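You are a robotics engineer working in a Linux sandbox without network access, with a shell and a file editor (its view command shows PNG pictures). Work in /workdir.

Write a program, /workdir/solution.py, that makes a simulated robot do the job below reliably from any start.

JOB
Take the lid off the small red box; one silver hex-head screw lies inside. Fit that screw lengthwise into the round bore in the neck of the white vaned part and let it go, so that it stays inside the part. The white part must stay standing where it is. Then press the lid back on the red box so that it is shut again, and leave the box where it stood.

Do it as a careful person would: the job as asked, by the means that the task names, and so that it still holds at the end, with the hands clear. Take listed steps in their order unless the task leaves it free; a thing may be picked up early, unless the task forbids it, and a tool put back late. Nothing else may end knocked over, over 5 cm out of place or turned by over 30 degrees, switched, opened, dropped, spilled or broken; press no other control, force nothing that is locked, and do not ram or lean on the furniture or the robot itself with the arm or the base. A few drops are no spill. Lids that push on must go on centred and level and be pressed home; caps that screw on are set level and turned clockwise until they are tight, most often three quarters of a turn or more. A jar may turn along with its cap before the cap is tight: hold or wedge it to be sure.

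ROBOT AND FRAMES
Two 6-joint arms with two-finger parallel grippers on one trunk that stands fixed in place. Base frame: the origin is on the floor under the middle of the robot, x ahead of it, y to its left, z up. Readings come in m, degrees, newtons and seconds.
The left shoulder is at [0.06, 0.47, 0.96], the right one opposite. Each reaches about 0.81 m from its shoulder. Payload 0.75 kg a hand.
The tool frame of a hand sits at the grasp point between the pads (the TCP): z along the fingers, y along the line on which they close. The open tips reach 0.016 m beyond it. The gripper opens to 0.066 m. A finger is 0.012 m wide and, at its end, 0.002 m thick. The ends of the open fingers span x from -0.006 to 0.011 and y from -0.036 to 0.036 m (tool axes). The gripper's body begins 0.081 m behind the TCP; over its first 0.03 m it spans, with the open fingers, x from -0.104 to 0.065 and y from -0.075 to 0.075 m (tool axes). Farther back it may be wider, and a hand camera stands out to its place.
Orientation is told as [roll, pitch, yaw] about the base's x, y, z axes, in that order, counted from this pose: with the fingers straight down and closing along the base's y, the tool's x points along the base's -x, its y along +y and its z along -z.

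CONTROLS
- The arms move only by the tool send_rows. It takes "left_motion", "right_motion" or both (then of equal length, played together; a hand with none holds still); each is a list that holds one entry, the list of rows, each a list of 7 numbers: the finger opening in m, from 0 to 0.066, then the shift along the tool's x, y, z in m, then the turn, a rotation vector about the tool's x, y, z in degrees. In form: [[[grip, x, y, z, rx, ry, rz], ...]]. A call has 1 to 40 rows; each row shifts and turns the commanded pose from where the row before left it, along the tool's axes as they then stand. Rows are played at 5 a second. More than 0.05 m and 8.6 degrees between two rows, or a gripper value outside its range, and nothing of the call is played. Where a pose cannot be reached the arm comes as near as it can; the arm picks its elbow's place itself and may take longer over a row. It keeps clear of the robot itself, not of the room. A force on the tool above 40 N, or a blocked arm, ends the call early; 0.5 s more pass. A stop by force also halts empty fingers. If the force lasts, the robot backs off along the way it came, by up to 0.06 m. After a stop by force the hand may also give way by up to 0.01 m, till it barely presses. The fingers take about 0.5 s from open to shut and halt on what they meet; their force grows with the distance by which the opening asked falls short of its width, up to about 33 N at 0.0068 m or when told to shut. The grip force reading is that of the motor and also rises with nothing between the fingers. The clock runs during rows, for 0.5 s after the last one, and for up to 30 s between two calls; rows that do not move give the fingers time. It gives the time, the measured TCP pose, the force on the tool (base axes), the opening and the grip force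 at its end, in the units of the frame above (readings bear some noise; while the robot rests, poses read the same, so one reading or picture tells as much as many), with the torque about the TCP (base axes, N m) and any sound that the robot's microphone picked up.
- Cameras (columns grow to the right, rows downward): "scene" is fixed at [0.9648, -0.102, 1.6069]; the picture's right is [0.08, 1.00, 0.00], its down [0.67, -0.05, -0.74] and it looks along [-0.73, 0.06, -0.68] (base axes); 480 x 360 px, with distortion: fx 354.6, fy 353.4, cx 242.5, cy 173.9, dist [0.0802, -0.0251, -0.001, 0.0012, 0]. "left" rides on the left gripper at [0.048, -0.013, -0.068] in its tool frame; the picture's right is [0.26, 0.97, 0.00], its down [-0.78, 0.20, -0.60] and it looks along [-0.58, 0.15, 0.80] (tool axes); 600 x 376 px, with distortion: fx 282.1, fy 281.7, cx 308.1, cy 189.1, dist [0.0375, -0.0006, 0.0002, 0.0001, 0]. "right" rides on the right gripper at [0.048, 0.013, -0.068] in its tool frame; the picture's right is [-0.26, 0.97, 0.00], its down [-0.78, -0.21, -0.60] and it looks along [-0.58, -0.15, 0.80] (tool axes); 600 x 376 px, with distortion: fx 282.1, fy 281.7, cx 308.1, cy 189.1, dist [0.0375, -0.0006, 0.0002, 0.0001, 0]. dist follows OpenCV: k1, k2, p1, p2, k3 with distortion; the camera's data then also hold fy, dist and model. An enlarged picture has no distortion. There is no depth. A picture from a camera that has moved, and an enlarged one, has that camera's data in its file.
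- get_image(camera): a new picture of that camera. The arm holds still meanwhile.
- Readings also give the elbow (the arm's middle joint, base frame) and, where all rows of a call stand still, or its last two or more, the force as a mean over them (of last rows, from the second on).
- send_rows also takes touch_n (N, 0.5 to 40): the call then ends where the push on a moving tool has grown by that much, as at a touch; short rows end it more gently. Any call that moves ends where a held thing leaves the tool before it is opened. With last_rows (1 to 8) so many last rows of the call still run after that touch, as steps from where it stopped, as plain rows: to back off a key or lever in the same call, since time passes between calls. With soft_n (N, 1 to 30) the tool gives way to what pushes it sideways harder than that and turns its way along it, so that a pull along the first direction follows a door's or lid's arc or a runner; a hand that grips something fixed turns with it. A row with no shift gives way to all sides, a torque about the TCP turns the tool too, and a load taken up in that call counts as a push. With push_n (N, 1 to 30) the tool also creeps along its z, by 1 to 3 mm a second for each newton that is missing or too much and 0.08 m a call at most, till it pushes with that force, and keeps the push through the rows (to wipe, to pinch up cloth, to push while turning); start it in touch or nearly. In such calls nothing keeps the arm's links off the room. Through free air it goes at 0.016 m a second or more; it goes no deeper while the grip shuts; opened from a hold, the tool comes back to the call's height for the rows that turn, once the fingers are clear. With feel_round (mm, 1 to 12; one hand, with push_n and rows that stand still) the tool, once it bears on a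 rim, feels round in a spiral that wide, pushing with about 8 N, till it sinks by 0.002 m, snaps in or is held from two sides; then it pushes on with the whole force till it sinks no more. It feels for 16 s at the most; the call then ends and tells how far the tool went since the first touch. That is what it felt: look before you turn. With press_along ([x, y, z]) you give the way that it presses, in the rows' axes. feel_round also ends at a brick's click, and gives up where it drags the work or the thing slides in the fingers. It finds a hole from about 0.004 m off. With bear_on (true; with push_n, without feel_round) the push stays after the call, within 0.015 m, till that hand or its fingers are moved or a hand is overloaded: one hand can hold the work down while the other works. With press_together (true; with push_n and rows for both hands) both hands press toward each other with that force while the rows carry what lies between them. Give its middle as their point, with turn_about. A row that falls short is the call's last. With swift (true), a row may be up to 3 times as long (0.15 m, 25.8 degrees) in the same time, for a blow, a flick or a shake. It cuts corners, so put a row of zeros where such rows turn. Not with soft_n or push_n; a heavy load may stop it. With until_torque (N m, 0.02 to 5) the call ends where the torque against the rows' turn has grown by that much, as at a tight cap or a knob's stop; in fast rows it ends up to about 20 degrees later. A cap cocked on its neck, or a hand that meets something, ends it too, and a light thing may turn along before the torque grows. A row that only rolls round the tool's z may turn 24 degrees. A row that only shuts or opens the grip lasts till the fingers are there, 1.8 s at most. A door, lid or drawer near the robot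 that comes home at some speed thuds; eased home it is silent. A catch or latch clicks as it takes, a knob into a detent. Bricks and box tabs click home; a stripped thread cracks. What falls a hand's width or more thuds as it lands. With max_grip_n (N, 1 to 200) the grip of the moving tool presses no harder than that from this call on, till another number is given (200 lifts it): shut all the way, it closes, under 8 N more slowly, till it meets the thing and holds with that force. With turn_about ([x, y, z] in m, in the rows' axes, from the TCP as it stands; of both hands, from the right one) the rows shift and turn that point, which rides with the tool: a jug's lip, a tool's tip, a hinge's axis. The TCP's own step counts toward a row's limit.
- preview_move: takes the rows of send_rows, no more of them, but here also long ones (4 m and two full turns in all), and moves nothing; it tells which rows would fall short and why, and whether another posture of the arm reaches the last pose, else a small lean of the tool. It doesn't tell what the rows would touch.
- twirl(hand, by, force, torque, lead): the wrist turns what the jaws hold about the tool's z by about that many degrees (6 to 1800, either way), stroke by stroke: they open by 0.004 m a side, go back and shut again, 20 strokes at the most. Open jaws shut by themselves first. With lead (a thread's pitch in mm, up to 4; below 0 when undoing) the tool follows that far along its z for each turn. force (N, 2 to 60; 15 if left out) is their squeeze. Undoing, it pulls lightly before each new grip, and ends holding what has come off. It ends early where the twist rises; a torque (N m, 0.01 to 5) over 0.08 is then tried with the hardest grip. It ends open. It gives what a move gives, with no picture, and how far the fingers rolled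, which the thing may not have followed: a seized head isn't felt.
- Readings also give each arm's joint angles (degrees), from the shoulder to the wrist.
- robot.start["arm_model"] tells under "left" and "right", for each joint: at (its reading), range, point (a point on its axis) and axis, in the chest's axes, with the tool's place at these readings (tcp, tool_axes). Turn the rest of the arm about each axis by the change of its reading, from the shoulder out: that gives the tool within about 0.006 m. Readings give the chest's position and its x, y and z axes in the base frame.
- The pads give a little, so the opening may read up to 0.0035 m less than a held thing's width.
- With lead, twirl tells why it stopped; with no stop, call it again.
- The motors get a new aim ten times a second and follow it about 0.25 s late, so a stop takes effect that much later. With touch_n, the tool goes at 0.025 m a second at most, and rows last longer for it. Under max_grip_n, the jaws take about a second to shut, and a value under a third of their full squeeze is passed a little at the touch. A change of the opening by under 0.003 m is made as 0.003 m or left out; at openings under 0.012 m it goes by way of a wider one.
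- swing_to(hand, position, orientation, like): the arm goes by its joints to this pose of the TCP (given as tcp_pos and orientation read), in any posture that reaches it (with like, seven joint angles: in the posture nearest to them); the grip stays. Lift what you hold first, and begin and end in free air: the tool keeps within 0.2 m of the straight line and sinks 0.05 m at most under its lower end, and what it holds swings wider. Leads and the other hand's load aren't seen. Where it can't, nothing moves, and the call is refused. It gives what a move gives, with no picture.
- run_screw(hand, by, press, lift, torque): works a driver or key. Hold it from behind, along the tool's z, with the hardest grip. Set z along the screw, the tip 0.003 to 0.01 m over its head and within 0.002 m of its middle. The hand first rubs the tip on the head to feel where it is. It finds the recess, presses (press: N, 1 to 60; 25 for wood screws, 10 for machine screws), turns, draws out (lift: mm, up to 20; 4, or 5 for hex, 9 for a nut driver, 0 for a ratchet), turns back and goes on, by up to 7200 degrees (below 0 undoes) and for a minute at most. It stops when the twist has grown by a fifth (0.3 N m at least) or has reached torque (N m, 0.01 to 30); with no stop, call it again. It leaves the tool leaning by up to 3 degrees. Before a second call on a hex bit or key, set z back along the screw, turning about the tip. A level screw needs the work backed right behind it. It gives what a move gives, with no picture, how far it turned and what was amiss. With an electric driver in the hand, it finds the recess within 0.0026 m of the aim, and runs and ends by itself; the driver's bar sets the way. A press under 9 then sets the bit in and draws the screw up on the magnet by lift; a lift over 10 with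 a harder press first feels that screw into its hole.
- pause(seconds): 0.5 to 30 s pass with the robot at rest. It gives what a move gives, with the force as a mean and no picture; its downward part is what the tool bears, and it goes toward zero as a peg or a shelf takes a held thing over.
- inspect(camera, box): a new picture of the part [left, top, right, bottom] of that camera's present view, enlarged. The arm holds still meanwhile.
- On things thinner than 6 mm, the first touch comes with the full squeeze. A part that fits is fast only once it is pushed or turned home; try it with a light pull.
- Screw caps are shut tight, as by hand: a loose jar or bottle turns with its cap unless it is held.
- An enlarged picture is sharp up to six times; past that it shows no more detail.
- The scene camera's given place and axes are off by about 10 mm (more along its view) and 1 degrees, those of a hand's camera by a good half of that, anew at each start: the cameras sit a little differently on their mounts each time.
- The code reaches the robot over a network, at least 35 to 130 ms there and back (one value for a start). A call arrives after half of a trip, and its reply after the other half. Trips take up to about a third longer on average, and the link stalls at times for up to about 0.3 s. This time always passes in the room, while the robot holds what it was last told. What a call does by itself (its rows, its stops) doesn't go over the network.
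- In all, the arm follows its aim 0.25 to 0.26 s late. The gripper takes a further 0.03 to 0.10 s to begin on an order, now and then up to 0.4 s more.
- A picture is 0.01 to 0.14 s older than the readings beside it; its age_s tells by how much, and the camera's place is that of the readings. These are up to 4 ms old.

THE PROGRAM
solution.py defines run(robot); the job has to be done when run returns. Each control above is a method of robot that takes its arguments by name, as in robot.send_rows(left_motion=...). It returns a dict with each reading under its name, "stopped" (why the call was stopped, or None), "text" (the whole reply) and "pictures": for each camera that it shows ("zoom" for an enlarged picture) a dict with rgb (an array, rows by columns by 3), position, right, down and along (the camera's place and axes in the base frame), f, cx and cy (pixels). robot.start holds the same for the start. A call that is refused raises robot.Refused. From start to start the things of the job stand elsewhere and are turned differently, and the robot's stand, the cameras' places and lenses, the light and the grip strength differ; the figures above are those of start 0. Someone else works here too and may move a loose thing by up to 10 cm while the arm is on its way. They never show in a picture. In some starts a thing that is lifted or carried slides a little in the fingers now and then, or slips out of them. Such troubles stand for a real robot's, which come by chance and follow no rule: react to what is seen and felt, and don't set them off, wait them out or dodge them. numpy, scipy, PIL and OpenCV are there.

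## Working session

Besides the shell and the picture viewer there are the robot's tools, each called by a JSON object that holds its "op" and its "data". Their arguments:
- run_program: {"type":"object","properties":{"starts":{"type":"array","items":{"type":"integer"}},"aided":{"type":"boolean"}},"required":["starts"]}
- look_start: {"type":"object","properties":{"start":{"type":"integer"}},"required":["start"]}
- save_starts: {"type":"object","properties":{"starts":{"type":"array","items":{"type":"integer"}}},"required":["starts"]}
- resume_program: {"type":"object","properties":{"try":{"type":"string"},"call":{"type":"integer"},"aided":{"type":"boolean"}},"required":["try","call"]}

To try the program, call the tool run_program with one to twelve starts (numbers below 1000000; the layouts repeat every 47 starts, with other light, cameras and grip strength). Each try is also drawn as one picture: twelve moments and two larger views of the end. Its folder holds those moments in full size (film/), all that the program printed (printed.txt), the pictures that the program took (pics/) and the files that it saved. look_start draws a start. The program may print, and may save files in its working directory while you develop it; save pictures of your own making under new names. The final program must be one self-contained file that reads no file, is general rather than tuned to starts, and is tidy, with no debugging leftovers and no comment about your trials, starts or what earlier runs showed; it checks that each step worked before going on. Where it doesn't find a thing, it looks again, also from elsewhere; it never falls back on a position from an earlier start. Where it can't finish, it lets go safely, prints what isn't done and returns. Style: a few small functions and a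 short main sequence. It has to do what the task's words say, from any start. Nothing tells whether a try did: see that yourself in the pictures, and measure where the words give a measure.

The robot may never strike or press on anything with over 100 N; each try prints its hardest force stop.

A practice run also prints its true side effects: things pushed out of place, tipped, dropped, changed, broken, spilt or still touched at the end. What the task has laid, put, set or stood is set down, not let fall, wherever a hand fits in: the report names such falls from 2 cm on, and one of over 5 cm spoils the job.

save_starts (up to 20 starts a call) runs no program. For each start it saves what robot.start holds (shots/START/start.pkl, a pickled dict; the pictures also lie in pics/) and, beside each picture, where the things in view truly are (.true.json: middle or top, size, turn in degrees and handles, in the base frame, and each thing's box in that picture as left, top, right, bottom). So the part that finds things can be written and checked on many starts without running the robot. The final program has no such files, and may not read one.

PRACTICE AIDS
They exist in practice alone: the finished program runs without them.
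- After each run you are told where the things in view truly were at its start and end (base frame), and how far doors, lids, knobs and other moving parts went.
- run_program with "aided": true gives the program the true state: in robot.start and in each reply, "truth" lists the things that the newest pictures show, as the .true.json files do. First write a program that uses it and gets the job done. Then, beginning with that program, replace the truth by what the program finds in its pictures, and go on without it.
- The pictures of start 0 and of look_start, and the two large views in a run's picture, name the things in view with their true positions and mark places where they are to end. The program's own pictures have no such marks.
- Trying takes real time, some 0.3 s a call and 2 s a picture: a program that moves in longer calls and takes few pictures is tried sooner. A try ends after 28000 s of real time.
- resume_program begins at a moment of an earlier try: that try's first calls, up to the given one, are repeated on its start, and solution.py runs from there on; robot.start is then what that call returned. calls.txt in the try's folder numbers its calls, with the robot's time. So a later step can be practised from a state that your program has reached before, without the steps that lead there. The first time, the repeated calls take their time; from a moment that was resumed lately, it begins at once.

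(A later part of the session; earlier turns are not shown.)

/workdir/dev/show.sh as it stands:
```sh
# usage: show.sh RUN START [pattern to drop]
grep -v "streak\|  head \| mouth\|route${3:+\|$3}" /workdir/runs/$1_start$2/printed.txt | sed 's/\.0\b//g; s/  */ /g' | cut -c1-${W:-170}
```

{"op": "run_program", "data": {"starts": [11,23,27,24,10,5], "aided": true}}

```text
start 11: the program ran to its end; ended at 460 s after 207 calls; force stops 0; side effects: none; picture: runs/113_start11/film.png
truly, at the start (base frame, m): parts box middle [0.43, -0.105, 0.802], turned -90.0 degrees; calibration master middle [0.378, 0.124, 0.86], turned -100.0 degrees; parts box lid middle [0.43, -0.105, 0.835], turned -90.0 degrees; wing nut middle [0.37, 0.245, 0.79], turned -90.0 degrees; swirler casting middle [0.61, -0.135, 0.86], turned 170.0 degrees
truly, at the end (base frame, m): parts box middle [0.431, -0.102, 0.802], turned -90.0 degrees; calibration master middle [0.378, 0.124, 0.86], turned -100.0 degrees; wing nut middle [0.37, 0.245, 0.79], turned -90.0 degrees; parts box lid middle [0.431, -0.102, 0.835], turned -90.0 degrees
  located lid right [0.1 1.1] 0.2 [-0.  -0.2 -0.   0.1  0.3  0. ] ('off', array([3.6, 0.7]))
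140   gripped lid 0.0489 B(445.0 -107.0 802.0 y-55 t0) L(359.0 -181.0 791.0 y-51 t0) S~(380.0 124.0 834.0 y35 t94) W(378.0 124.0 860.0 y-100 t0)
141     route right 2
143 held lid [ 2.   0.  -0.6] [ 0.1  0.1 -0.4] [0.1 0.2 0.3]
143   forced [-4.   8.1  0. ]
146   landed [ 0.9  0.3 -2.4] B(446.0 -107.0 802.0 y-55 t0) L(438.0 -102.0 835.0 y-55 t0) S~(380
149   pressed 14 [ 0.8  0.1 -2.4] B(445.0 -107.0 802.0 y-55 t0) L(438.0 -102.0 835.0 y-55 t0) S~(380
152    rim [-2.6  7.1] -0.4 [-0.8 -1.1 -1. ] [0.1 0.2 0.6] 95 [0.2 0.3 0.4] ('true', array([-2.9,  8.1]), 0.0, 0)
153   forced [ 3.8 -3.2  0. ]
156   landed [ 0.4  0.6 -2.3] B(446.0 -107.0 802.0 y-55 t0) L(450.0 -106.0 835.0 y-55 t0) S~(380
159   pressed 14 [ 0.4  0.4 -2.4] B(446.0 -107.0 802.0 y-55 t0) L(450.0 -107.0 835.0 y-55 t0) S~(380
162    rim [ 3.4 -2. ] -1.7 [-3.2  1.4 -0.2] [ 1.2  1.7 -0.8] 89 [0.2 0.7 1.1] ('true', array([ 3.3, -2.3]), 0.0, 0)
163   forced [-1.5  3.7  0. ]
166   landed [-0.5  0.8 -2.3] B(447.0 -106.0 803.0 y-55 t0) L(442.0 -104.0 835.0 y-53 t0) S~(380
169   pressed 14 [-0.4  0.6 -2.6] B(447.0 -106.0 802.0 y-55 t0) L(442.0 -104.0 835.0 y-53 t0) S~(380
172    rim [-2.7  4.3] 2.6 [-1.9 -4.3 -0.7] [-0.5  0.4  2.6] 98 [0.2 0.3 0.5] ('true', array([-2.8,  4.6]), 2.0, 0)
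176   landed [-0.3  1.2 -1.2] B(446.0 -105.0 802.0 y-55 t0) L(447.0 -105.0 836.0 y-55 t0) S~(380
   TEXT 178 heard: snap
178   pressed 14 [-0.6  0.5 -2.1] B(446.0 -105.0 802.0 y-55 t0) L(446.0 -105.0 835.0 y-55 t0) S~(380
181 done put_lid_on B(446.0 -105.0 802.0 y-55 t0) L(446.0 -105.0 835.0 y-55 t0) S~(380.0 124.0 834.0 y35 t94) W(378.0 124.0 860.0 y-100 t0)
185   located box right [-1.3  2. ] 0.1 [-0.  -0.1  0.1  0.   0.3  0. ] ('off', array([3.8, 1.6]))
186 carry right [-16.3  -0.6] -35
188   located box right [-0.1  0.3] -0.0 [-0.  -0.2  0.   0.1  0.3  0. ] ('off', array([3.7, 1.9]))
194   gripped lid 0.0489 B(447.0 -104.0 803.0 y-55 t0) L(447.0 -104.0 836.0 y-55 t0) S~(380.0 124.0 834.0 y35 t94) W(378.0 124.0 860.0 y-100 t0)
204   located box right [0.9 4.1] -0.1 [-0.  -0.2  0.   0.2  0.2  0. ] ('off', array([3.4, 2.2]))
204 done put_box_back B(431.0 -102.0 802.0 y-90 t0) L(431.0 -102.0 835.0 y-90 t0) S~(380.0 124.0 834.0 y35 t94) W(378.0 124.0 860.0 y-100 t0)
207 done clear_hands B(431.0 -102.0 802.0 y-90 t0) L(431.0 -102.0 835.0 y-90 t0) S~(380.0 124.0 834.0 y35 t94) W(378.0 124.0 860.0 y-100 t0)
cpu 15 sim 460.0 calls 207

start 23: the program ran to its end; ended at 930 s after 366 calls; force stops 1, the hardest at 40 N; side effects: none; picture: runs/113_start23/film.png
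truly, at the start (base frame, m): parts box middle [0.448, -0.05, 0.802], turned -90.0 degrees; calibration master middle [0.475, 0.225, 0.86], turned 25.0 degrees; parts box lid middle [0.448, -0.05, 0.835], turned -90.0 degrees; wing nut middle [0.388, 0.3, 0.79], turned -90.0 degrees
truly, at the end (base frame, m): parts box middle [0.448, -0.049, 0.802], turned -89.0 degrees; boxed bolt middle [0.394, -0.257, 0.789], turned 112.0 degrees; calibration master middle [0.414, 0.224, 0.86], turned 31.0 degrees; wing nut middle [0.388, 0.3, 0.79], turned -90.0 degrees
rray([-0.3, -3.5]))
292   located lid right [1.3 0. ] 0.3 [ 0.  -0.1  0.   0.3  0.2  0. ] ('off', array([ 2.6, -3.1]))
299   gripped lid 0.049 B(438.0 -58.0 802.0 y-66 t0) L(476.0 -195.0 790.0 y-68 t0) S~(394.0 -257.0 789.0 y112 t0) W(414.0 224.0 860.0 y31 t0)
300     route right 2
302 held lid [-0.5  0.1 -0.1] [-0.4  0.1 -0.3] [0.1 0.1 0.2]
302   forced [7.1 5.6 0. ]
305   landed [-0.4 -0.2 -1.1] B(438.0 -58.0 802.0 y-66 t0) L(440.0 -50.0 835.0 y-66 t1) S~(394.0
308   pressed 14 [-1.  -0.9 -1.7] B(437.0 -58.0 802.0 y-67 t0) L(440.0 -51.0 835.0 y-67 t0) S~(394.0
311    rim [7.9 0.2] -0.5 [-8.2  1.3 -0.3] [ 0.5  1.2 -0.2] 89 [0.1 0.2 0.3] ('true', array([6.4, 4.9]), 0.0, 0)
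312   forced [2.3 4.4 0. ]
315   landed [-0.6 -0.9 -1.9] B(438.0 -58.0 802.0 y-67 t0) L(434.0 -50.0 835.0 y-66 t0) S(394.0 
318   pressed 14 [-0.6 -1.6 -1.7] B(438.0 -59.0 802.0 y-67 t0) L(433.0 -50.0 835.0 y-66 t0) S(394.0 
321    rim [-0.4  8.6] 1.1 [-8.2  4.6 -2.2] [0.1 0.1 1. ] 85 [0.1 0.2 0.3] ('true', array([-0.5,  8.9]), 1.0, 0)
322   forced [-3.8 -1.3  0. ]
325   landed [-0.3  0.6 -1.4] B(437.0 -59.0 802.0 y-66 t0) L(433.0 -61.0 835.0 y-67 t0) S(394.0 
328   pressed 14 [-0.4  0.1 -1.7] B(437.0 -59.0 802.0 y-66 t0) L(433.0 -61.0 835.0 y-67 t0) S(394.0 
331    rim [-4.9 -2.4] 0.3 [-7.7  0.9 -0.7] [ 0.5  0.1 -0.8] 90 [0.1 0.3 0.4] ('true', array([-3.5, -0.7]), -1.0, 0)
334   landed [ 0.9  0.6 -0.6] B(437.0 -59.0 802.0 y-66 t0) L(438.0 -56.0 836.0 y-67 t0) S(394.0 
   TEXT 337 heard: snap
337   pressed 14 [ 0.5 -0.7 -1.9] B(437.0 -59.0 802.0 y-66 t0) L(437.0 -57.0 835.0 y-67 t0) S(394.0 
340 done put_lid_on B(437.0 -58.0 802.0 y-66 t0) L(437.0 -58.0 835.0 y-67 t0) S(394.0 -257.0 789.0 y112 t0) W(414.0 224.0 860.0 y31 t0)
344   located box right [ 3.8 -0. ] 0.4 [ 0.  -0.1  0.   0.4  0.2  0. ] ('off', array([ 4.9, -2. ]))
345 carry right [11.   8.2] -23
347   located box right [-0.2 -0.6] -0.0 [ 0.  -0.1  0.1  0.4  0.3 -0. ] ('off', array([ 4.7, -2.6]))
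353   gripped lid 0.049 B(440.0 -59.0 803.0 y-66 t0) L(440.0 -59.0 836.0 y-66 t0) S(394.0 -257.0 789.0 y112 t0) W(414.0 224.0 860.0 y31 t0)
363   located box right [0.3 0.6] 0.7 [-0.  -0.1  0.   0.5  0.2  0. ] ('off', array([ 5.1, -2.1]))
363 done put_box_back B(448.0 -49.0 802.0 y-89 t0) L(448.0 -49.0 835.0 y-89 t0) S(394.0 -257.0 789.0 y112 t0) W(414.0 224.0 860.0 y31 t0)
366 done clear_hands B(448.0 -49.0 802.0 y-89 t0) L~(448.0 -49.0 835.0 y-89 t0) S(394.0 -257.0 789.0 y112 t0) W(414.0 224.0 860.0 y31 t0)
cpu 65 sim 930.0 calls 366

start 27: the program ran to its end; ended at 494 s after 222 calls; force stops 0; side effects: none; picture: runs/113_start27/film.png
truly, at the start (base frame, m): parts box middle [0.545, -0.05, 0.802], turned -90.0 degrees; calibration master middle [0.43, 0.162, 0.86], turned 73.0 degrees; parts box lid middle [0.545, -0.05, 0.835], turned -90.0 degrees; data plug middle [0.65, 0.276, 1.226], turned -120.0 degrees
truly, at the end (base frame, m): parts box middle [0.543, -0.059, 0.802], turned -90.0 degrees; calibration master middle [0.401, 0.094, 0.86], turned 73.0 degrees; green data cable middle [0.654, 0.341, 1.241]; data plug middle [0.65, 0.276, 1.226], turned -120.0 degrees; grey trigger cable middle [0.654, 0.332, 1.27]; trigger plug middle [0.659, 0.281, 1.268], turned -120.0 degrees
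truly, parts that move: camera box data socket slides from 0 (shut) to 0 (open) mm: -0 at the start, -0 to -0 on the way, -0 at the end
ght [0.  1.5] 1.1 [-0.  -0.1  0.   0.1  0.4  0. ] ('off', array([-1.7,  0.8]))
151   gripped lid 0.0488 B(498.0 -176.0 802.0 y-71 t0) L(400.0 -212.0 790.0 y-68 t0) S~(402.0 95.0 834.0 y-116 t94) W(401.0 94.0 860.0 y73 t0)
152     route right 2
154 held lid [ 2.1 -0.  -0. ] [ 0.2  0.1 -0. ] [0.1 0.1 0.2]
154   forced [-3.4  8.3  0. ]
157   landed [-0.8 -0.4 -2.3] B(498.0 -175.0 802.0 y-71 t0) L(490.0 -169.0 835.0 y-70 t0) S~(402
160   pressed 14 [-1.3 -0.8 -2.8] B(497.0 -175.0 802.0 y-71 t0) L(489.0 -170.0 835.0 y-71 t0) S~(402
164    rim [-1.1  8.7] -0.7 [ -4.8  -9.4 -15.3] [-0.1 -0.1  0. ] 82 [0.2 0.5 0.8] ('true', array([-5.5,  8.3]), 1.0, 0)
165   forced [-2.2  4.5  0. ]
168   landed [ 0.3 -0.  -2.1] B(498.0 -175.0 802.0 y-71 t0) L(490.0 -174.0 835.0 y-70 t0) S~(402
171   pressed 14 [-0.3 -0.3 -2.5] B(497.0 -175.0 802.0 y-71 t0) L(489.0 -174.0 835.0 y-70 t0) S~(402
174    rim [-8.7  2.5] -0.1 [-8.7  0.9  0.7] [-0.   0.1  0.6] 148 [0.1 0.3 0.4] ('true', array([-7.5,  2.8]), 1.0, 0)
175   forced [1.6 3.7 0. ]
178   landed [-0.1 -1.3 -2.6] B(497.0 -175.0 802.0 y-71 t0) L(498.0 -171.0 835.0 y-69 t0) S~(402
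181   pressed 14 [-0.8 -1.8 -2.7] B(497.0 -175.0 802.0 y-71 t0) L(497.0 -172.0 835.0 y-69 t0) S~(402
184    rim [2.8 3.5] 0.9 [-2.3  2.1 -1.5] [-0.3 -0.   0.8] 144 [0.2 0.3 0.4] ('true', array([2.4, 3.4]), 2.0, 0)
188   landed [-1.1 -0.8 -0.9] B(495.0 -177.0 802.0 y-71 t0) L(495.0 -177.0 836.0 y-70 t0) S~(402
   TEXT 191 heard: snap
191   pressed 14 [-1.6 -1.2 -2.1] B(495.0 -178.0 802.0 y-71 t0) L(495.0 -178.0 835.0 y-70 t0) S~(402
194 done put_lid_on B(493.0 -171.0 802.0 y-71 t0) L(493.0 -171.0 835.0 y-70 t0) S~(402.0 95.0 834.0 y-116 t94) W(401.0 94.0 860.0 y73 t0)
194     route left 2
199   located box right [-2.7  5.8] 0.2 [-0.1 -0.  -0.   0.2  0.   0. ] ('off', array([0.4, 2. ]))
200 carry right [ 48.9 118.8] -20
202   located box right [-3.2 -2. ] -0.6 [ 0.  -0.2  0.1  0.4  0.7  0.1] ('off', array([-2.9, -0. ]))
209   gripped lid 0.0488 B(493.0 -171.0 803.0 y-70 t0) L(493.0 -171.0 835.0 y-69 t0) S~(402.0 95.0 834.0 y-116 t94) W(401.0 94.0 860.0 y73 t0)
219   located box right [-2.5 -7.2] 0.8 [ 0.1 -0.2  0.1  0.4  0.6 -0.1] ('off', array([-3.3,  1.6]))
219 done put_box_back B(543.0 -59.0 802.0 y-90 t0) L(543.0 -59.0 835.0 y-89 t0) S~(402.0 95.0 834.0 y-116 t94) W(401.0 94.0 860.0 y73 t0)
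222 done clear_hands B(543.0 -59.0 802.0 y-90 t0) L~(543.0 -59.0 835.0 y-89 t0) S~(402.0 95.0 834.0 y-116 t94) W(401.0 94.0 860.0 y73 t0)
cpu 26 sim 493.8 calls 222

start 24: the program ran to its end; ended at 579 s after 210 calls; force stops 1, the hardest at 40 N; side effects: none; picture: runs/113_start24/film.png
truly, at the start (base frame, m): parts box middle [0.43, -0.004, 0.802], turned -90.0 degrees; calibration master middle [0.42, 0.24, 0.86], turned -23.0 degrees; data plug middle [0.6, 0.276, 1.226], turned -120.0 degrees; parts box lid middle [0.43, -0.004, 0.835], turned -90.0 degrees; camera box data socket middle [0.629, 0.259, 1.226], slid to -0.0 (shut 0.0, open 0.0); trigger plug middle [0.609, 0.281, 1.268], turned -120.0 degrees; green data cable middle [0.604, 0.341, 1.241]; grey trigger cable middle [0.604, 0.332, 1.27]; wing nut middle [0.37, 0.346, 0.79], turned -90.0 degrees; camera box trigger socket middle [0.637, 0.265, 1.268], slid to 0.0 (shut 0.0, open 0.0); swirler casting middle [0.61, -0.135, 0.86], turned 170.0 degrees; swirler casting middle [0.62, 0.005, 0.86], turned -170.0 degrees
truly, at the end (base frame, m): parts box middle [0.432, -0.004, 0.802], turned -90.0 degrees; calibration master middle [0.348, 0.171, 0.86], turned -23.0 degrees; green data cable middle [0.604, 0.341, 1.241]; data plug middle [0.6, 0.276, 1.226], turned -120.0 degrees; grey trigger cable middle [0.604, 0.332, 1.27]; trigger plug middle [0.609, 0.281, 1.268], turned -120.0 degrees; camera box data socket middle [0.629, 0.259, 1.226], slid to -0.0 (shut 0.0, open 0.0); camera box trigger socket middle [0.637, 0.265, 1.268], slid to 0.0 (shut 0.0, open 0.0)
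truly, parts that move: camera box data socket slides from 0 (shut) to 0 (open) mm: -0 at the start, -0 to -0 on the way, -0 at the end; camera box trigger socket slides from 0 (shut) to 0 (open) mm: 0 at the start, 0 to 0 on the way, 0 at the end; spray can button slides from 0 (shut) to 4 (open) mm: -0 at the start, -0 to -0 on the way, -0 at the end
0.0 B(440.0 5.0 802.0 y-88 t0) L(575.0 139.0 790.0 y-90 t0) S(349.0 169.0 834.0 y-132 t94) W(348.0 171.0 860.0 y-23 t0)
142    mouth [343.1 175.4 936.4] 0.73 0.55
142    clutter [16, 1, 0, 0]
142 done fit_screw B(440.0 5.0 802.0 y-88 t0) L(575.0 139.0 790.0 y-90 t0) S(349.0 169.0 834.0 y-132 t94) W(348.0 171.0 860.0 y-23 t0)
144 shutting left 12
146    mouth [346.1 174.9 936.3] 0.3 0.55
148   located box left [ 3.1 -5.5] 0.6 [-0.   0.2 -0.1 -0.4 -0.5  0. ] ('off', array([1.4, 1.2]))
150    mouth [346.3 175.1 936.4] 0.29 0.53
150     route left 4
153   located lid left [ 5.1 -4.6] 0.2 [-0.  -0.1 -0.2 -0.5 -0.3 -0. ] ('off', array([1.5, 3.5]))
160   gripped lid 0.0488 B(440.0 5.0 802.0 y-88 t0) L(572.0 139.0 791.0 y-89 t0) S~(349.0 169.0 834.0 y-132 t94) W(348.0 171.0 860.0 y-23 t0)
161     route left 2
163 held lid [-3.6  0.1 -5.1] [ 0.1 -0.4  0.1] [0.1 0.1 0.2]
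163   forced [-8.3  3.5  0. ]
166   landed [-0.2  0.6 -3. ] B(440.0 4.0 802.0 y-88 t0) L(431.0 8.0 835.0 y-87 t0) S~(349.0 169
169   pressed 14 [-1.   1.5 -3.4] B(439.0 5.0 802.0 y-88 t0) L(430.0 9.0 835.0 y-87 t0) S~(349.0 169
172    rim [-5.2  4. ] -0.1 [ 4.2 -2.5 -0.5] [-0.2  1.2  0.4] 80 [0.1 0.3 0.5] ('true', array([-7.8,  3.4]), 1.0, 0)
173   forced [ 3.8 -3.2  0. ]
176   landed [ 0.6  0.6 -1.9] B(440.0 5.0 802.0 y-88 t0) L(441.0 2.0 836.0 y-87 t0) S~(349.0 169
   TEXT 178 heard: snap
178   pressed 14 [-0.6  2.3 -2.4] B(439.0 6.0 802.0 y-87 t0) L(440.0 4.0 836.0 y-87 t0) S~(349.0 169
181 done put_lid_on B(440.0 5.0 802.0 y-87 t0) L(440.0 5.0 835.0 y-87 t0) S~(349.0 169.0 834.0 y-132 t94) W(348.0 171.0 860.0 y-23 t0)
182     route left 2
183     route left 2
185   located box left [3.4 0.3] -0.1 [ 0.  -0.  -0.1 -0.5 -0.3 -0. ] ('off', array([1.8, 1.7]))
185     route left 2
186 carry left [-9.9 -8.6] -3
188    mouth [346.3 174.8 936.7] 0.28 0.57
190   located box left [0.1 0.7] -0.0 [ 0.  -0.  -0.1 -0.5 -0.2 -0. ] ('off', array([1.9, 2.5]))
197   gripped lid 0.0488 B(441.0 5.0 803.0 y-87 t0) L(441.0 5.0 835.0 y-87 t0) S~(349.0 169.0 834.0 y-132 t94) W(348.0 171.0 860.0 y-23 t0)
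204     route left 2
207   located box right [0.3 2.1] -0.4 [-0.  -0.1 -0.1 -0.2 -0.1 -0. ] ('off', array([0.1, 4.3]))
207 done put_box_back B(432.0 -4.0 802.0 y-90 t0) L(432.0 -4.0 835.0 y-90 t0) S~(349.0 169.0 834.0 y-132 t94) W(348.0 171.0 860.0 y-23 t0)
210 done clear_hands B(432.0 -4.0 802.0 y-90 t0) L~(432.0 -4.0 835.0 y-90 t0) S~(349.0 169.0 834.0 y-132 t94) W(348.0 171.0 860.0 y-23 t0)
cpu 48 sim 579.4 calls 210

start 10: the program ran to its end; ended at 540 s after 207 calls; force stops 0; side effects: none; picture: runs/113_start10/film.png
truly, at the start (base frame, m): parts box middle [0.372, 0.0, 0.802], turned -90.0 degrees; calibration master middle [0.457, 0.15, 0.86], turned 33.0 degrees; parts box lid middle [0.372, 0.0, 0.835], turned -90.0 degrees; wing nut middle [0.312, 0.35, 0.79], turned -90.0 degrees; swirler casting middle [0.61, -0.085, 0.86], turned 170.0 degrees; swirler casting middle [0.62, 0.055, 0.86], turned -170.0 degrees
truly, at the end (base frame, m): parts box middle [0.376, -0.003, 0.802], turned -90.0 degrees; calibration master middle [0.457, 0.15, 0.86], turned 33.0 degrees; wing nut middle [0.312, 0.35, 0.79], turned -90.0 degrees
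truly, parts that move: camera box data socket slides from 0 (shut) to 0 (open) mm: -0 at the start, -0 to -0 on the way, -0 at the end
78.0 8.0 802.0 y-91 t0) L(348.0 165.0 790.0 y-89 t0) S~(459.0 146.0 834.0 y-82 t94) W(457.0 150.0 860.0 y33 t0)
135     route left 3
138 held lid [-1.4 -0.  -1.3] [-0.8 -0.4 -0. ] [0.1 0.2 0.4]
138   forced [-5.  -7.5  0. ]
140   landed [ 0.8 -0.  -1.8] B(378.0 8.0 802.0 y-91 t0) L(374.0 0.0 836.0 y-90 t1) S~(459.0 146
143   pressed 14 [ 0.6  0.7 -3. ] B(378.0 8.0 802.0 y-91 t0) L(374.0 1.0 835.0 y-90 t0) S~(459.0 146
147    rim [ -2.3 -10.9] -3.3 [ 9.7 -2.3 -1.6] [-0.1 -5.2 -3.6] 77 [0.2 0.6 0.8] ('true', array([ -0.9, -10. ]), 1.0, 0)
148   forced [-3.3  3.8  0. ]
151   landed [-0.   0.  -1.7] B(378.0 8.0 802.0 y-91 t0) L(375.0 13.0 836.0 y-87 t0) S~(459.0 14
154   pressed 14 [-0.6  0.8 -2.9] B(378.0 9.0 802.0 y-90 t0) L(374.0 14.0 835.0 y-87 t0) S~(459.0 14
158    rim [-1.3  7.4] 2.4 [ 7.1  2.9 -0.7] [-0.1 -0.   2.8] 139 [0.2 0.3 0.5] ('true', array([-1.8,  5.1]), 3.0, 0)
159   forced [-2.8  2.9  0. ]
162   landed [ 0.7 -0.2 -3. ] B(378.0 8.0 802.0 y-90 t0) L(375.0 10.0 835.0 y-89 t0) S~(459.0 14
165   pressed 14 [ 0.8  0.6 -3.1] B(378.0 8.0 802.0 y-90 t0) L(375.0 10.0 835.0 y-89 t0) S~(459.0 14
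168    rim [-3.4  2.2] 1.3 [ 4.2 -1.2 -0.8] [-0.2  0.3  1. ] 133 [0.1 0.3 0.4] ('true', array([-3.,  2.]), 1.0, 0)
172   landed [ 0.9  0.1 -1.3] B(380.0 8.0 802.0 y-91 t0) L(380.0 8.0 836.0 y-91 t0) S~(459.0 146
   TEXT 174 heard: snap
174   pressed 14 [ 1.1  0.5 -2.5] B(380.0 9.0 802.0 y-91 t0) L(380.0 9.0 835.0 y-91 t0) S~(459.0 146
177 done put_lid_on B(381.0 8.0 802.0 y-91 t0) L(381.0 8.0 835.0 y-91 t0) S~(459.0 146.0 834.0 y-82 t94) W(457.0 150.0 860.0 y33 t0)
180     route left 2
182   located box left [-3.   0.9] 0.2 [-0.  -0.2 -0.   0.   0.2 -0. ] ('off', array([7.4, 3.8]))
182     route left 2
183 carry left [ -5.  -10.2] 1
186    mouth [462.9 154.8 935.8] 0.27 0.74
188   located box left [-0.9 -0.4] -0.2 [-0.  -0.2 -0.   0.1  0.2  0. ] ('off', array([6.5, 3.5]))
193   gripped lid 0.0488 B(381.0 7.0 803.0 y-91 t0) L(381.0 7.0 836.0 y-91 t0) S~(459.0 146.0 834.0 y-82 t94) W(457.0 150.0 860.0 y33 t0)
200     route left 2
201     route left 2
204   located box left [ 0.3 -0.9] -0.4 [-0.  -0.2 -0.  -0.   0.2  0. ] ('off', array([7.6, 3.7]))
204 done put_box_back B(376.0 -3.0 802.0 y-90 t0) L(376.0 -3.0 835.0 y-91 t0) S~(459.0 146.0 834.0 y-82 t94) W(457.0 150.0 860.0 y33 t0)
205     route left 2
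207 done clear_hands B(376.0 -3.0 802.0 y-90 t0) L~(376.0 -3.0 835.0 y-91 t0) S~(459.0 146.0 834.0 y-82 t94) W(457.0 150.0 860.0 y33 t0)
cpu 17 sim 539.6 calls 207

start 5: the program ran to its end; ended at 1048 s after 356 calls; force stops 0; side effects: none; picture: runs/113_start5/film.png
truly, at the start (base frame, m): parts box middle [0.43, 0.116, 0.802], turned -90.0 degrees; calibration master middle [0.376, 0.307, 0.86], turned 61.0 degrees; data plug middle [0.6, 0.326, 1.226], turned -120.0 degrees; trigger plug middle [0.609, 0.331, 1.268], turned -120.0 degrees; camera box data socket middle [0.629, 0.309, 1.226], slid to -0.0 (shut 0.0, open 0.0); camera box trigger socket middle [0.637, 0.315, 1.268], slid to 0.0 (shut 0.0, open 0.0); wing nut middle [0.37, 0.466, 0.79], turned -90.0 degrees; parts box lid middle [0.43, 0.116, 0.835], turned -90.0 degrees; scanner box middle [0.755, 0.342, 1.23], turned -120.0 degrees; black scanner lead middle [0.712, 0.547, 0.937]; batch card middle [0.6, -0.67, 0.891], turned -85.0 degrees
truly, at the end (base frame, m): parts box middle [0.431, 0.116, 0.802], turned -95.0 degrees; boxed bolt middle [0.425, -0.152, 0.789], turned -107.0 degrees; calibration master middle [0.376, 0.307, 0.86], turned 61.0 degrees; green data cable middle [0.604, 0.391, 1.241]; wing nut middle [0.37, 0.466, 0.79], turned -90.0 degrees; grey trigger cable middle [0.604, 0.382, 1.27]; trigger plug middle [0.609, 0.331, 1.268], turned -120.0 degrees; camera box data socket middle [0.629, 0.309, 1.226], slid to -0.0 (shut 0.0, open 0.0); camera box trigger socket middle [0.637, 0.315, 1.268], slid to 0.0 (shut 0.0, open 0.0); parts box lid middle [0.431, 0.116, 0.835], turned -91.0 degrees
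truly, parts that move: camera box data socket slides from 0 (shut) to 0 (open) mm: -0 at the start, -0 to -0 on the way, -0 at the end; camera box trigger socket slides from 0 (shut) to 0 (open) mm: 0 at the start, 0 to 0 on the way, 0 at the end
 t0) W(376.0 307.0 860.0 y61 t0)
Not done: fit_screw
288 shutting left 24
288     route left 2
290   located box left [3.  2.8] 0.5 [ 0.1 -0.1  0.1  0.4  0.3  0. ] ('off', array([ 8.1, 10. ]))
292   located lid left [ 3.6 -2.1] 0.0 [ 0.   0.2 -0.1 -0.6 -0.3  0.1] ('off', array([15.4,  4. ]))
299   gripped lid 0.0488 B(471.0 -12.0 802.0 y-106 t0) L(341.0 -34.0 791.0 y-90 t0) S(425.0 -152.0 789.0 y-107 t0) W(376.0 307.0 860.0 y61 t0)
300     route left 2
302 held lid [-1.3  0.2 -2.1] [ 0.  -0.1 -0.2] [0.1 0.1 0.2]
302   forced [-6.9 -5.8  0. ]
304   landed [ 0.6  1.6 -1.5] B(472.0 -12.0 802.0 y-105 t0) L(461.0 -13.0 835.0 y-105 t1) S(425.
307   pressed 14 [-0.3  2.9 -2.2] B(471.0 -11.0 802.0 y-105 t0) L(460.0 -12.0 835.0 y-104 t0) S(425.
310    rim [-6.3  2.6] -7.4 [ 1.3 -0.7  3.5] [-0.1 -4.6 -2.6] 94 [0.3 0.7 1.1] ('true', array([-8. , -5.1]), 0.0, 0)
311   forced [ 1.6 -4.7  0. ]
314   landed [ 1.1 -0.3 -0.1] B(471.0 -11.0 802.0 y-104 t0) L(470.0 -22.0 837.0 y-97 t1) S(425.0
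317   pressed 14 [-0.8  2.1 -2.1] B(470.0 -9.0 802.0 y-104 t0) L(468.0 -20.0 835.0 y-96 t0) S(425.0 
320    rim [ 3.9 -9.6] 3.5 [ 2.5 -5.8  0.7] [-2.9 -1.   6.8] 91 [0.2 0.6 1. ] ('true', array([ -1. , -10.1]), 8.0, 0)
321   forced [3.3 2.2 0. ]
324   landed [ 0.4 -0.6 -0.3] B(470.0 -8.0 802.0 y-104 t0) L(470.0 -8.0 837.0 y-100 t1) S(425.0 
   TEXT 326 heard: snap
326   pressed 14 [-0.5  0.5 -1.8] B(469.0 -7.0 802.0 y-103 t0) L(469.0 -7.0 835.0 y-100 t0) S(425.0 
329 done put_lid_on B(469.0 -7.0 802.0 y-104 t0) L(469.0 -7.0 835.0 y-100 t0) S(425.0 -152.0 789.0 y-107 t0) W(376.0 307.0 860.0 y61 t0)
330     route left 2
331     route left 2
333   located box left [9.4 7.8] -5.7 [ 0.2  0.3  0.3 -2.6  0.3 -0.2] ('off', array([16.1, 15.2]))
333     route left 2
334 carry left [-47.2 117.4] 15
334     route left 2
336   located box left [-4.3 -5.1] 5.9 [-0.1 -0.1  0.   0.2  0.2  0. ] ('off', array([11.8, 10.1]))
343   gripped lid 0.0488 B(472.0 -8.0 802.0 y-104 t0) L(472.0 -8.0 835.0 y-101 t0) S(425.0 -152.0 789.0 y-107 t0) W(376.0 307.0 860.0 y61 t0)
351     route left 2
353   located box left [0.9 1.4] -1.0 [ 0.  -0.1  0.  -0.4  0.3  0. ] ('off', array([ 7.9, 10.9]))
353 done put_box_back B(431.0 116.0 802.0 y-95 t0) L(431.0 116.0 835.0 y-91 t0) S(425.0 -152.0 789.0 y-107 t0) W(376.0 307.0 860.0 y61 t0)
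354     route left 2
356 done clear_hands B(431.0 116.0 802.0 y-95 t0) L(431.0 116.0 835.0 y-91 t0) S(425.0 -152.0 789.0 y-107 t0) W(376.0 307.0 860.0 y61 t0)
cpu 1216 sim 1048.0 calls 356
```

```bash
cd /workdir; W=200 bash dev/show.sh 113 23 "pry " | head -90 | cut -c1-190
```

```text
 46 calibrated 10 0.88 [-0.3 0. -0.2 0.8 -1.6 -2.9] [-2. -0.5 0.4 3.7 -0.3 1.5]
 46 done survey B(448 -50 802 y-90 t0) L~(448 -50 835 y-90 t0) W(475 225 860 y25 t0)
 46 carry right [-30. 0.] 20
 48 located box right [-2.4 0.8] 0.2 [-0. -0.1 0. 0.6 0.1 0. ] ('off', array([ 4.8, -1.8]))
 55 gripped lid 0.049 B(448 -48 803 y-90 t0) L(448 -48 836 y-90 t0) W(475 225 860 y25 t0)
 63 plan right [ 45.7 36.9 107.7 -41.3 -35.8 92.7] 66 0
 65 located box right [1.6 3.6] 0.4 [-0. -0.1 0. 0.5 0.2 0. ] ('off', array([ 4.9, -2. ]))
 70 gripped lid 0.049 B(423 -46 803 y-70 t0) L(423 -46 835 y-70 t0) W(475 225 860 y25 t0)
 TEXT 73 stopped in row 26 (left hand): the force on the tool passed its limit at 40 N (the readings are from after the stop); the commanded pose is now the measured one
take_lid_off: stopped in row 26 (left hand): the force on the tool passed its limit at 40 N (the readings are from after the stop); the commanded pose is now the measured one
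 73 B(423 -46 803 y-70 t0) L(423 -46 836 y-70 t0) W(414 223 860 y31 t0)
 82 done clear_hands B(423 -47 802 y-70 t0) L~(423 -47 835 y-70 t0) W(414 224 860 y31 t0)
 82 plan right [ 45.4 36.6 108.3 -40.8 -35.9 92.2] 66 0
 84 located box right [-0.2 1. ] -0 [-0. -0.1 0. 0.6 0.2 0. ] ('off', array([ 3.6, -1. ]))
 91 gripped lid 0.049 B(424 -46 802 y-69 t0) L(424 -46 835 y-69 t0) W(414 224 860 y31 t0)
take_lid_off: the white part has been moved
 93 B(423 -47 803 y-69 t0) L(423 -47 835 y-69 t0) W(414 224 860 y31 t0)
101 done clear_hands B(423 -47 802 y-69 t0) L~(423 -47 835 y-69 t0) W(414 224 860 y31 t0)
101 plan right [ 51.8 35.3 111.3 -5.7 -32.7 -64.7] 66 0
103 located box right [ 0.6 -0.4] 0.4 [ 0. -0.1 0. 0.6 0.2 0. ] ('off', array([ 4.2, -1.4]))
109 gripped lid 0.049 B(423 -47 802 y-69 t0) L(423 -47 835 y-69 t0) W(414 224 860 y31 t0)
114 located box left [4.1 1.9] 1.1 [ 0.1 -0.2 0.2 0.2 0.4 0.9] ('off', array([8.3, 0.5]))
 TEXT 124 heard: pop
127 lifted B(437 -60 802 y-66 t0) L(424 -45 876 y-69 t1) W(414 224 860 y31 t0)
132 laid lid [ 40. -140.] B(437 -60 802 y-66 t0) L(475 -195 790 y-68 t0) W(414 224 860 y31 t0)
135 done take_lid_off B(437 -60 802 y-66 t0) L(475 -195 790 y-68 t0) W(414 224 860 y31 t0)
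137 screw True [ 1. 11.4] -0.8 B(437 -60 802 y-66 t0) L(475 -195 790 y-68 t0) S(432 -48 793 y-67 t0) W(414 224 860 y31 t0)
141 located box right [ 1.3 -0.4] 0.3 [0. 0. 0.1 0. 0.2 0. ] ('off', array([ 5.4, -3. ]))
148 at screw right -0.013212167151935844 0.14 [ 0.6 0.3 -0.2] B(438 -58 802 y-66 t0) L(475 -195 790 y-68 t0) S(433 -46 793 y-67 t0) W(414 224 860 y31 t0)
150 gripped screw 0.0084 B(438 -58 802 y-66 t0) L(475 -195 790 y-68 t0) S(433 -46 793 y-68 t1) W(414 224 860 y31 t0)
151 caution 0.6 this hand does not reach the bore
151 caution 0.3 this hand does not reach the bore
154 laid screw [ -40. -200.] B(438 -58 802 y-66 t0) L(475 -195 790 y-68 t0) S(403 -263 789 y112 t5) W(414 224 860 y31 t0)
fit_screw: this hand does not reach the bore
157 B(438 -58 802 y-66 t0) L(475 -195 790 y-68 t0) S(403 -264 789 y112 t0) W(414 224 860 y31 t0)
161 done clear_hands B(438 -58 802 y-66 t0) L(475 -195 790 y-68 t0) S(403 -264 789 y112 t0) W(414 224 860 y31 t0)
163 screw False [-114.9 -174.4] 176.3 B(438 -58 802 y-66 t0) L(475 -195 790 y-68 t0) S(403 -264 789 y112 t0) W(414 224 860 y31 t0)
169 at screw right -0.013212167151935844 0.14 [0.5 0.1 0.2] B(438 -58 802 y-66 t0) L(475 -195 790 y-68 t0) S(403 -264 789 y112 t0) W(414 224 860 y31 t0)
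171 gripped screw 0.0084 B(438 -58 802 y-66 t0) L(475 -195 790 y-68 t0) S(403 -263 789 y110 t1) W(414 224 860 y31 t0)
172 caution 0.6 this hand does not reach the bore
172 caution 0.3 this hand does not reach the bore
175 laid screw [ -40. -200.] B(438 -58 802 y-66 t0) L(475 -195 790 y-68 t0) S(400 -258 789 y112 t0) W(414 224 860 y31 t0)
fit_screw: this hand does not reach the bore
178 B(438 -58 802 y-66 t0) L(475 -195 790 y-68 t0) S(400 -258 789 y113 t0) W(414 224 860 y31 t0)
185 done clear_hands B(438 -58 802 y-66 t0) L(475 -195 790 y-68 t0) S(400 -258 789 y113 t0) W(414 224 860 y31 t0)
187 screw False [-114.3 -173.7] -3.4 B(438 -58 802 y-66 t0) L(475 -195 790 y-68 t0) S(400 -258 789 y113 t0) W(414 224 860 y31 t0)
fit_screw: the screw is not where it was
190 B(438 -58 802 y-66 t0) L(475 -195 790 y-68 t0) S(400 -258 789 y113 t0) W(414 224 860 y31 t0)
194 done clear_hands B(438 -58 802 y-66 t0) L(475 -195 790 y-68 t0) S(400 -258 789 y113 t0) W(414 224 860 y31 t0)
196 screw False [-115.1 -168.2] 176.4 B(438 -58 802 y-66 t0) L(475 -195 790 y-68 t0) S(400 -258 789 y113 t0) W(414 224 860 y31 t0)
206 at screw right -0.013212167151935844 0.14 [1.2 0.3 0.4] B(438 -58 802 y-66 t0) L(475 -195 790 y-68 t0) S(400 -258 789 y113 t0) W(414 224 860 y31 t0)
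208 gripped screw 0.0084 B(438 -58 802 y-66 t0) L(475 -195 790 y-68 t0) S(401 -257 789 y111 t4) W(414 224 860 y31 t0)
209 caution 0.6 this hand does not reach the bore
209 caution 0.3 this hand does not reach the bore
212 laid screw [ -40. -200.] B(438 -58 802 y-66 t0) L(475 -195 790 y-68 t0) S(399 -258 789 y112 t4) W(414 224 860 y31 t0)
fit_screw: this hand does not reach the bore
215 B(438 -58 802 y-66 t0) L(475 -195 790 y-68 t0) S(398 -258 789 y112 t0) W(414 224 860 y31 t0)
222 done clear_hands B(438 -58 802 y-66 t0) L(475 -195 790 y-68 t0) S(398 -258 789 y112 t0) W(414 224 860 y31 t0)
225 screw False [-116.4 -167.6] 175.9 B(438 -58 802 y-66 t0) L(475 -195 790 y-68 t0) S(398 -258 789 y112 t0) W(414 224 860 y31 t0)
234 at screw right -0.013212167151935844 0.14 [ 0.5 -0.4 0.3] B(438 -58 802 y-66 t0) L(475 -195 790 y-68 t0) S(398 -258 789 y112 t0) W(414 224 860 y31 t0)
236 gripped screw 0.0084 B(438 -58 802 y-66 t0) L(475 -195 790 y-68 t0) S(400 -258 789 y111 t4) W(414 224 860 y31 t0)
237 caution 0.6 this hand does not reach the bore
237 caution 0.3 this hand does not reach the bore
240 laid screw [ -40. -200.] B(438 -58 802 y-66 t0) L(475 -195 790 y-68 t0) S(401 -257 789 y112 t4) W(414 224 860 y31 t0)
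fit_screw: this hand does not reach the bore
243 B(438 -58 802 y-66 t0) L(475 -195 790 y-68 t0) S(401 -257 789 y112 t0) W(414 224 860 y31 t0)
251 done clear_hands B(438 -58 802 y-66 t0) L(475 -195 790 y-68 t0) S(401 -257 789 y112 t0) W(414 224 860 y31 t0)
254 screw False [-114.8 -177.3] -3.9 B(438 -58 802 y-66 t0) L(475 -195 790 y-68 t0) S(401 -257 789 y112 t0) W(414 224 860 y31 t0)
fit_screw: the screw is not where it was
258 B(438 -58 802 y-66 t0) L(475 -195 790 y-68 t0) S(401 -257 789 y112 t0) W(414 224 860 y31 t0)
262 done clear_hands B(438 -58 802 y-66 t0) L(475 -195 790 y-68 t0) S(401 -257 789 y112 t0) W(414 224 860 y31 t0)
264 screw False [-114.6 -169. ] 177.3 B(438 -58 802 y-66 t0) L(475 -195 790 y-68 t0) S(401 -257 789 y112 t0) W(414 224 860 y31 t0)
272 at screw right -0.013212167151935844 0.14 [-0. -0.5 0.4] B(438 -58 802 y-66 t0) L(475 -195 790 y-68 t0) S(401 -257 789 y112 t0) W(414 224 860 y31 t0)
274 gripped screw 0.0084 B(438 -58 802 y-66 t0) L(475 -195 790 y-68 t0) S(400 -257 789 y111 t1) W(414 224 860 y31 t0)
275 caution 0.6 this hand does not reach the bore
275 caution 0.3 this hand does not reach the bore
278 laid screw [ -40. -200.] B(438 -58 802 y-66 t0) L(475 -195 790 y-68 t0) S(394 -257 789 y112 t1) W(414 224 860 y31 t0)
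fit_screw: this hand does not reach the bore
281 B(438 -58 802 y-66 t0) L(475 -195 790 y-68 t0) S(394 -257 789 y112 t0) W(414 224 860 y31 t0)
288 done clear_hands B(438 -58 802 y-66 t0) L(475 -195 790 y-68 t0) S(394 -257 789 y112 t0) W(414 224 860 y31 t0)
Not done: fit_screw
288 shutting right 0
290 located box right [0.2 0.5] 0.1 [-0. -0.1 0.2 1. 0.9 0. ] ('off', array([-0.3, -3.5]))
292 located lid right [1.3 0. ] 0.3 [ 0. -0.1 0. 0.3 0.2 0. ] ('off', array([ 2.6, -3.1]))
299 gripped lid 0.049 B(438 -58 802 y-66 t0) L(476 -195 790 y-68 t0) S~(394 -257 789 y112 t0) W(414 224 860 y31 t0)
302 held lid [-0.5 0.1 -0.1] [-0.4 0.1 -0.3] [0.1 0.1 0.2]
302 forced [7.1 5.6 0. ]
305 landed [-0.4 -0.2 -1.1] B(438 -58 802 y-66 t0) L(440 -50 835 y-66 t1) S~(394
308 pressed 14 [-1. -0.9 -1.7] B(437 -58 802 y-67 t0) L(440 -51 835 y-67 t0) S~(394
311 rim [7.9 0.2] -0.5 [-8.2 1.3 -0.3] [ 0.5 1.2 -0.2] 89 [0.1 0.2 0.3] ('true', array([6.4, 4.9]), 0, 0)
```

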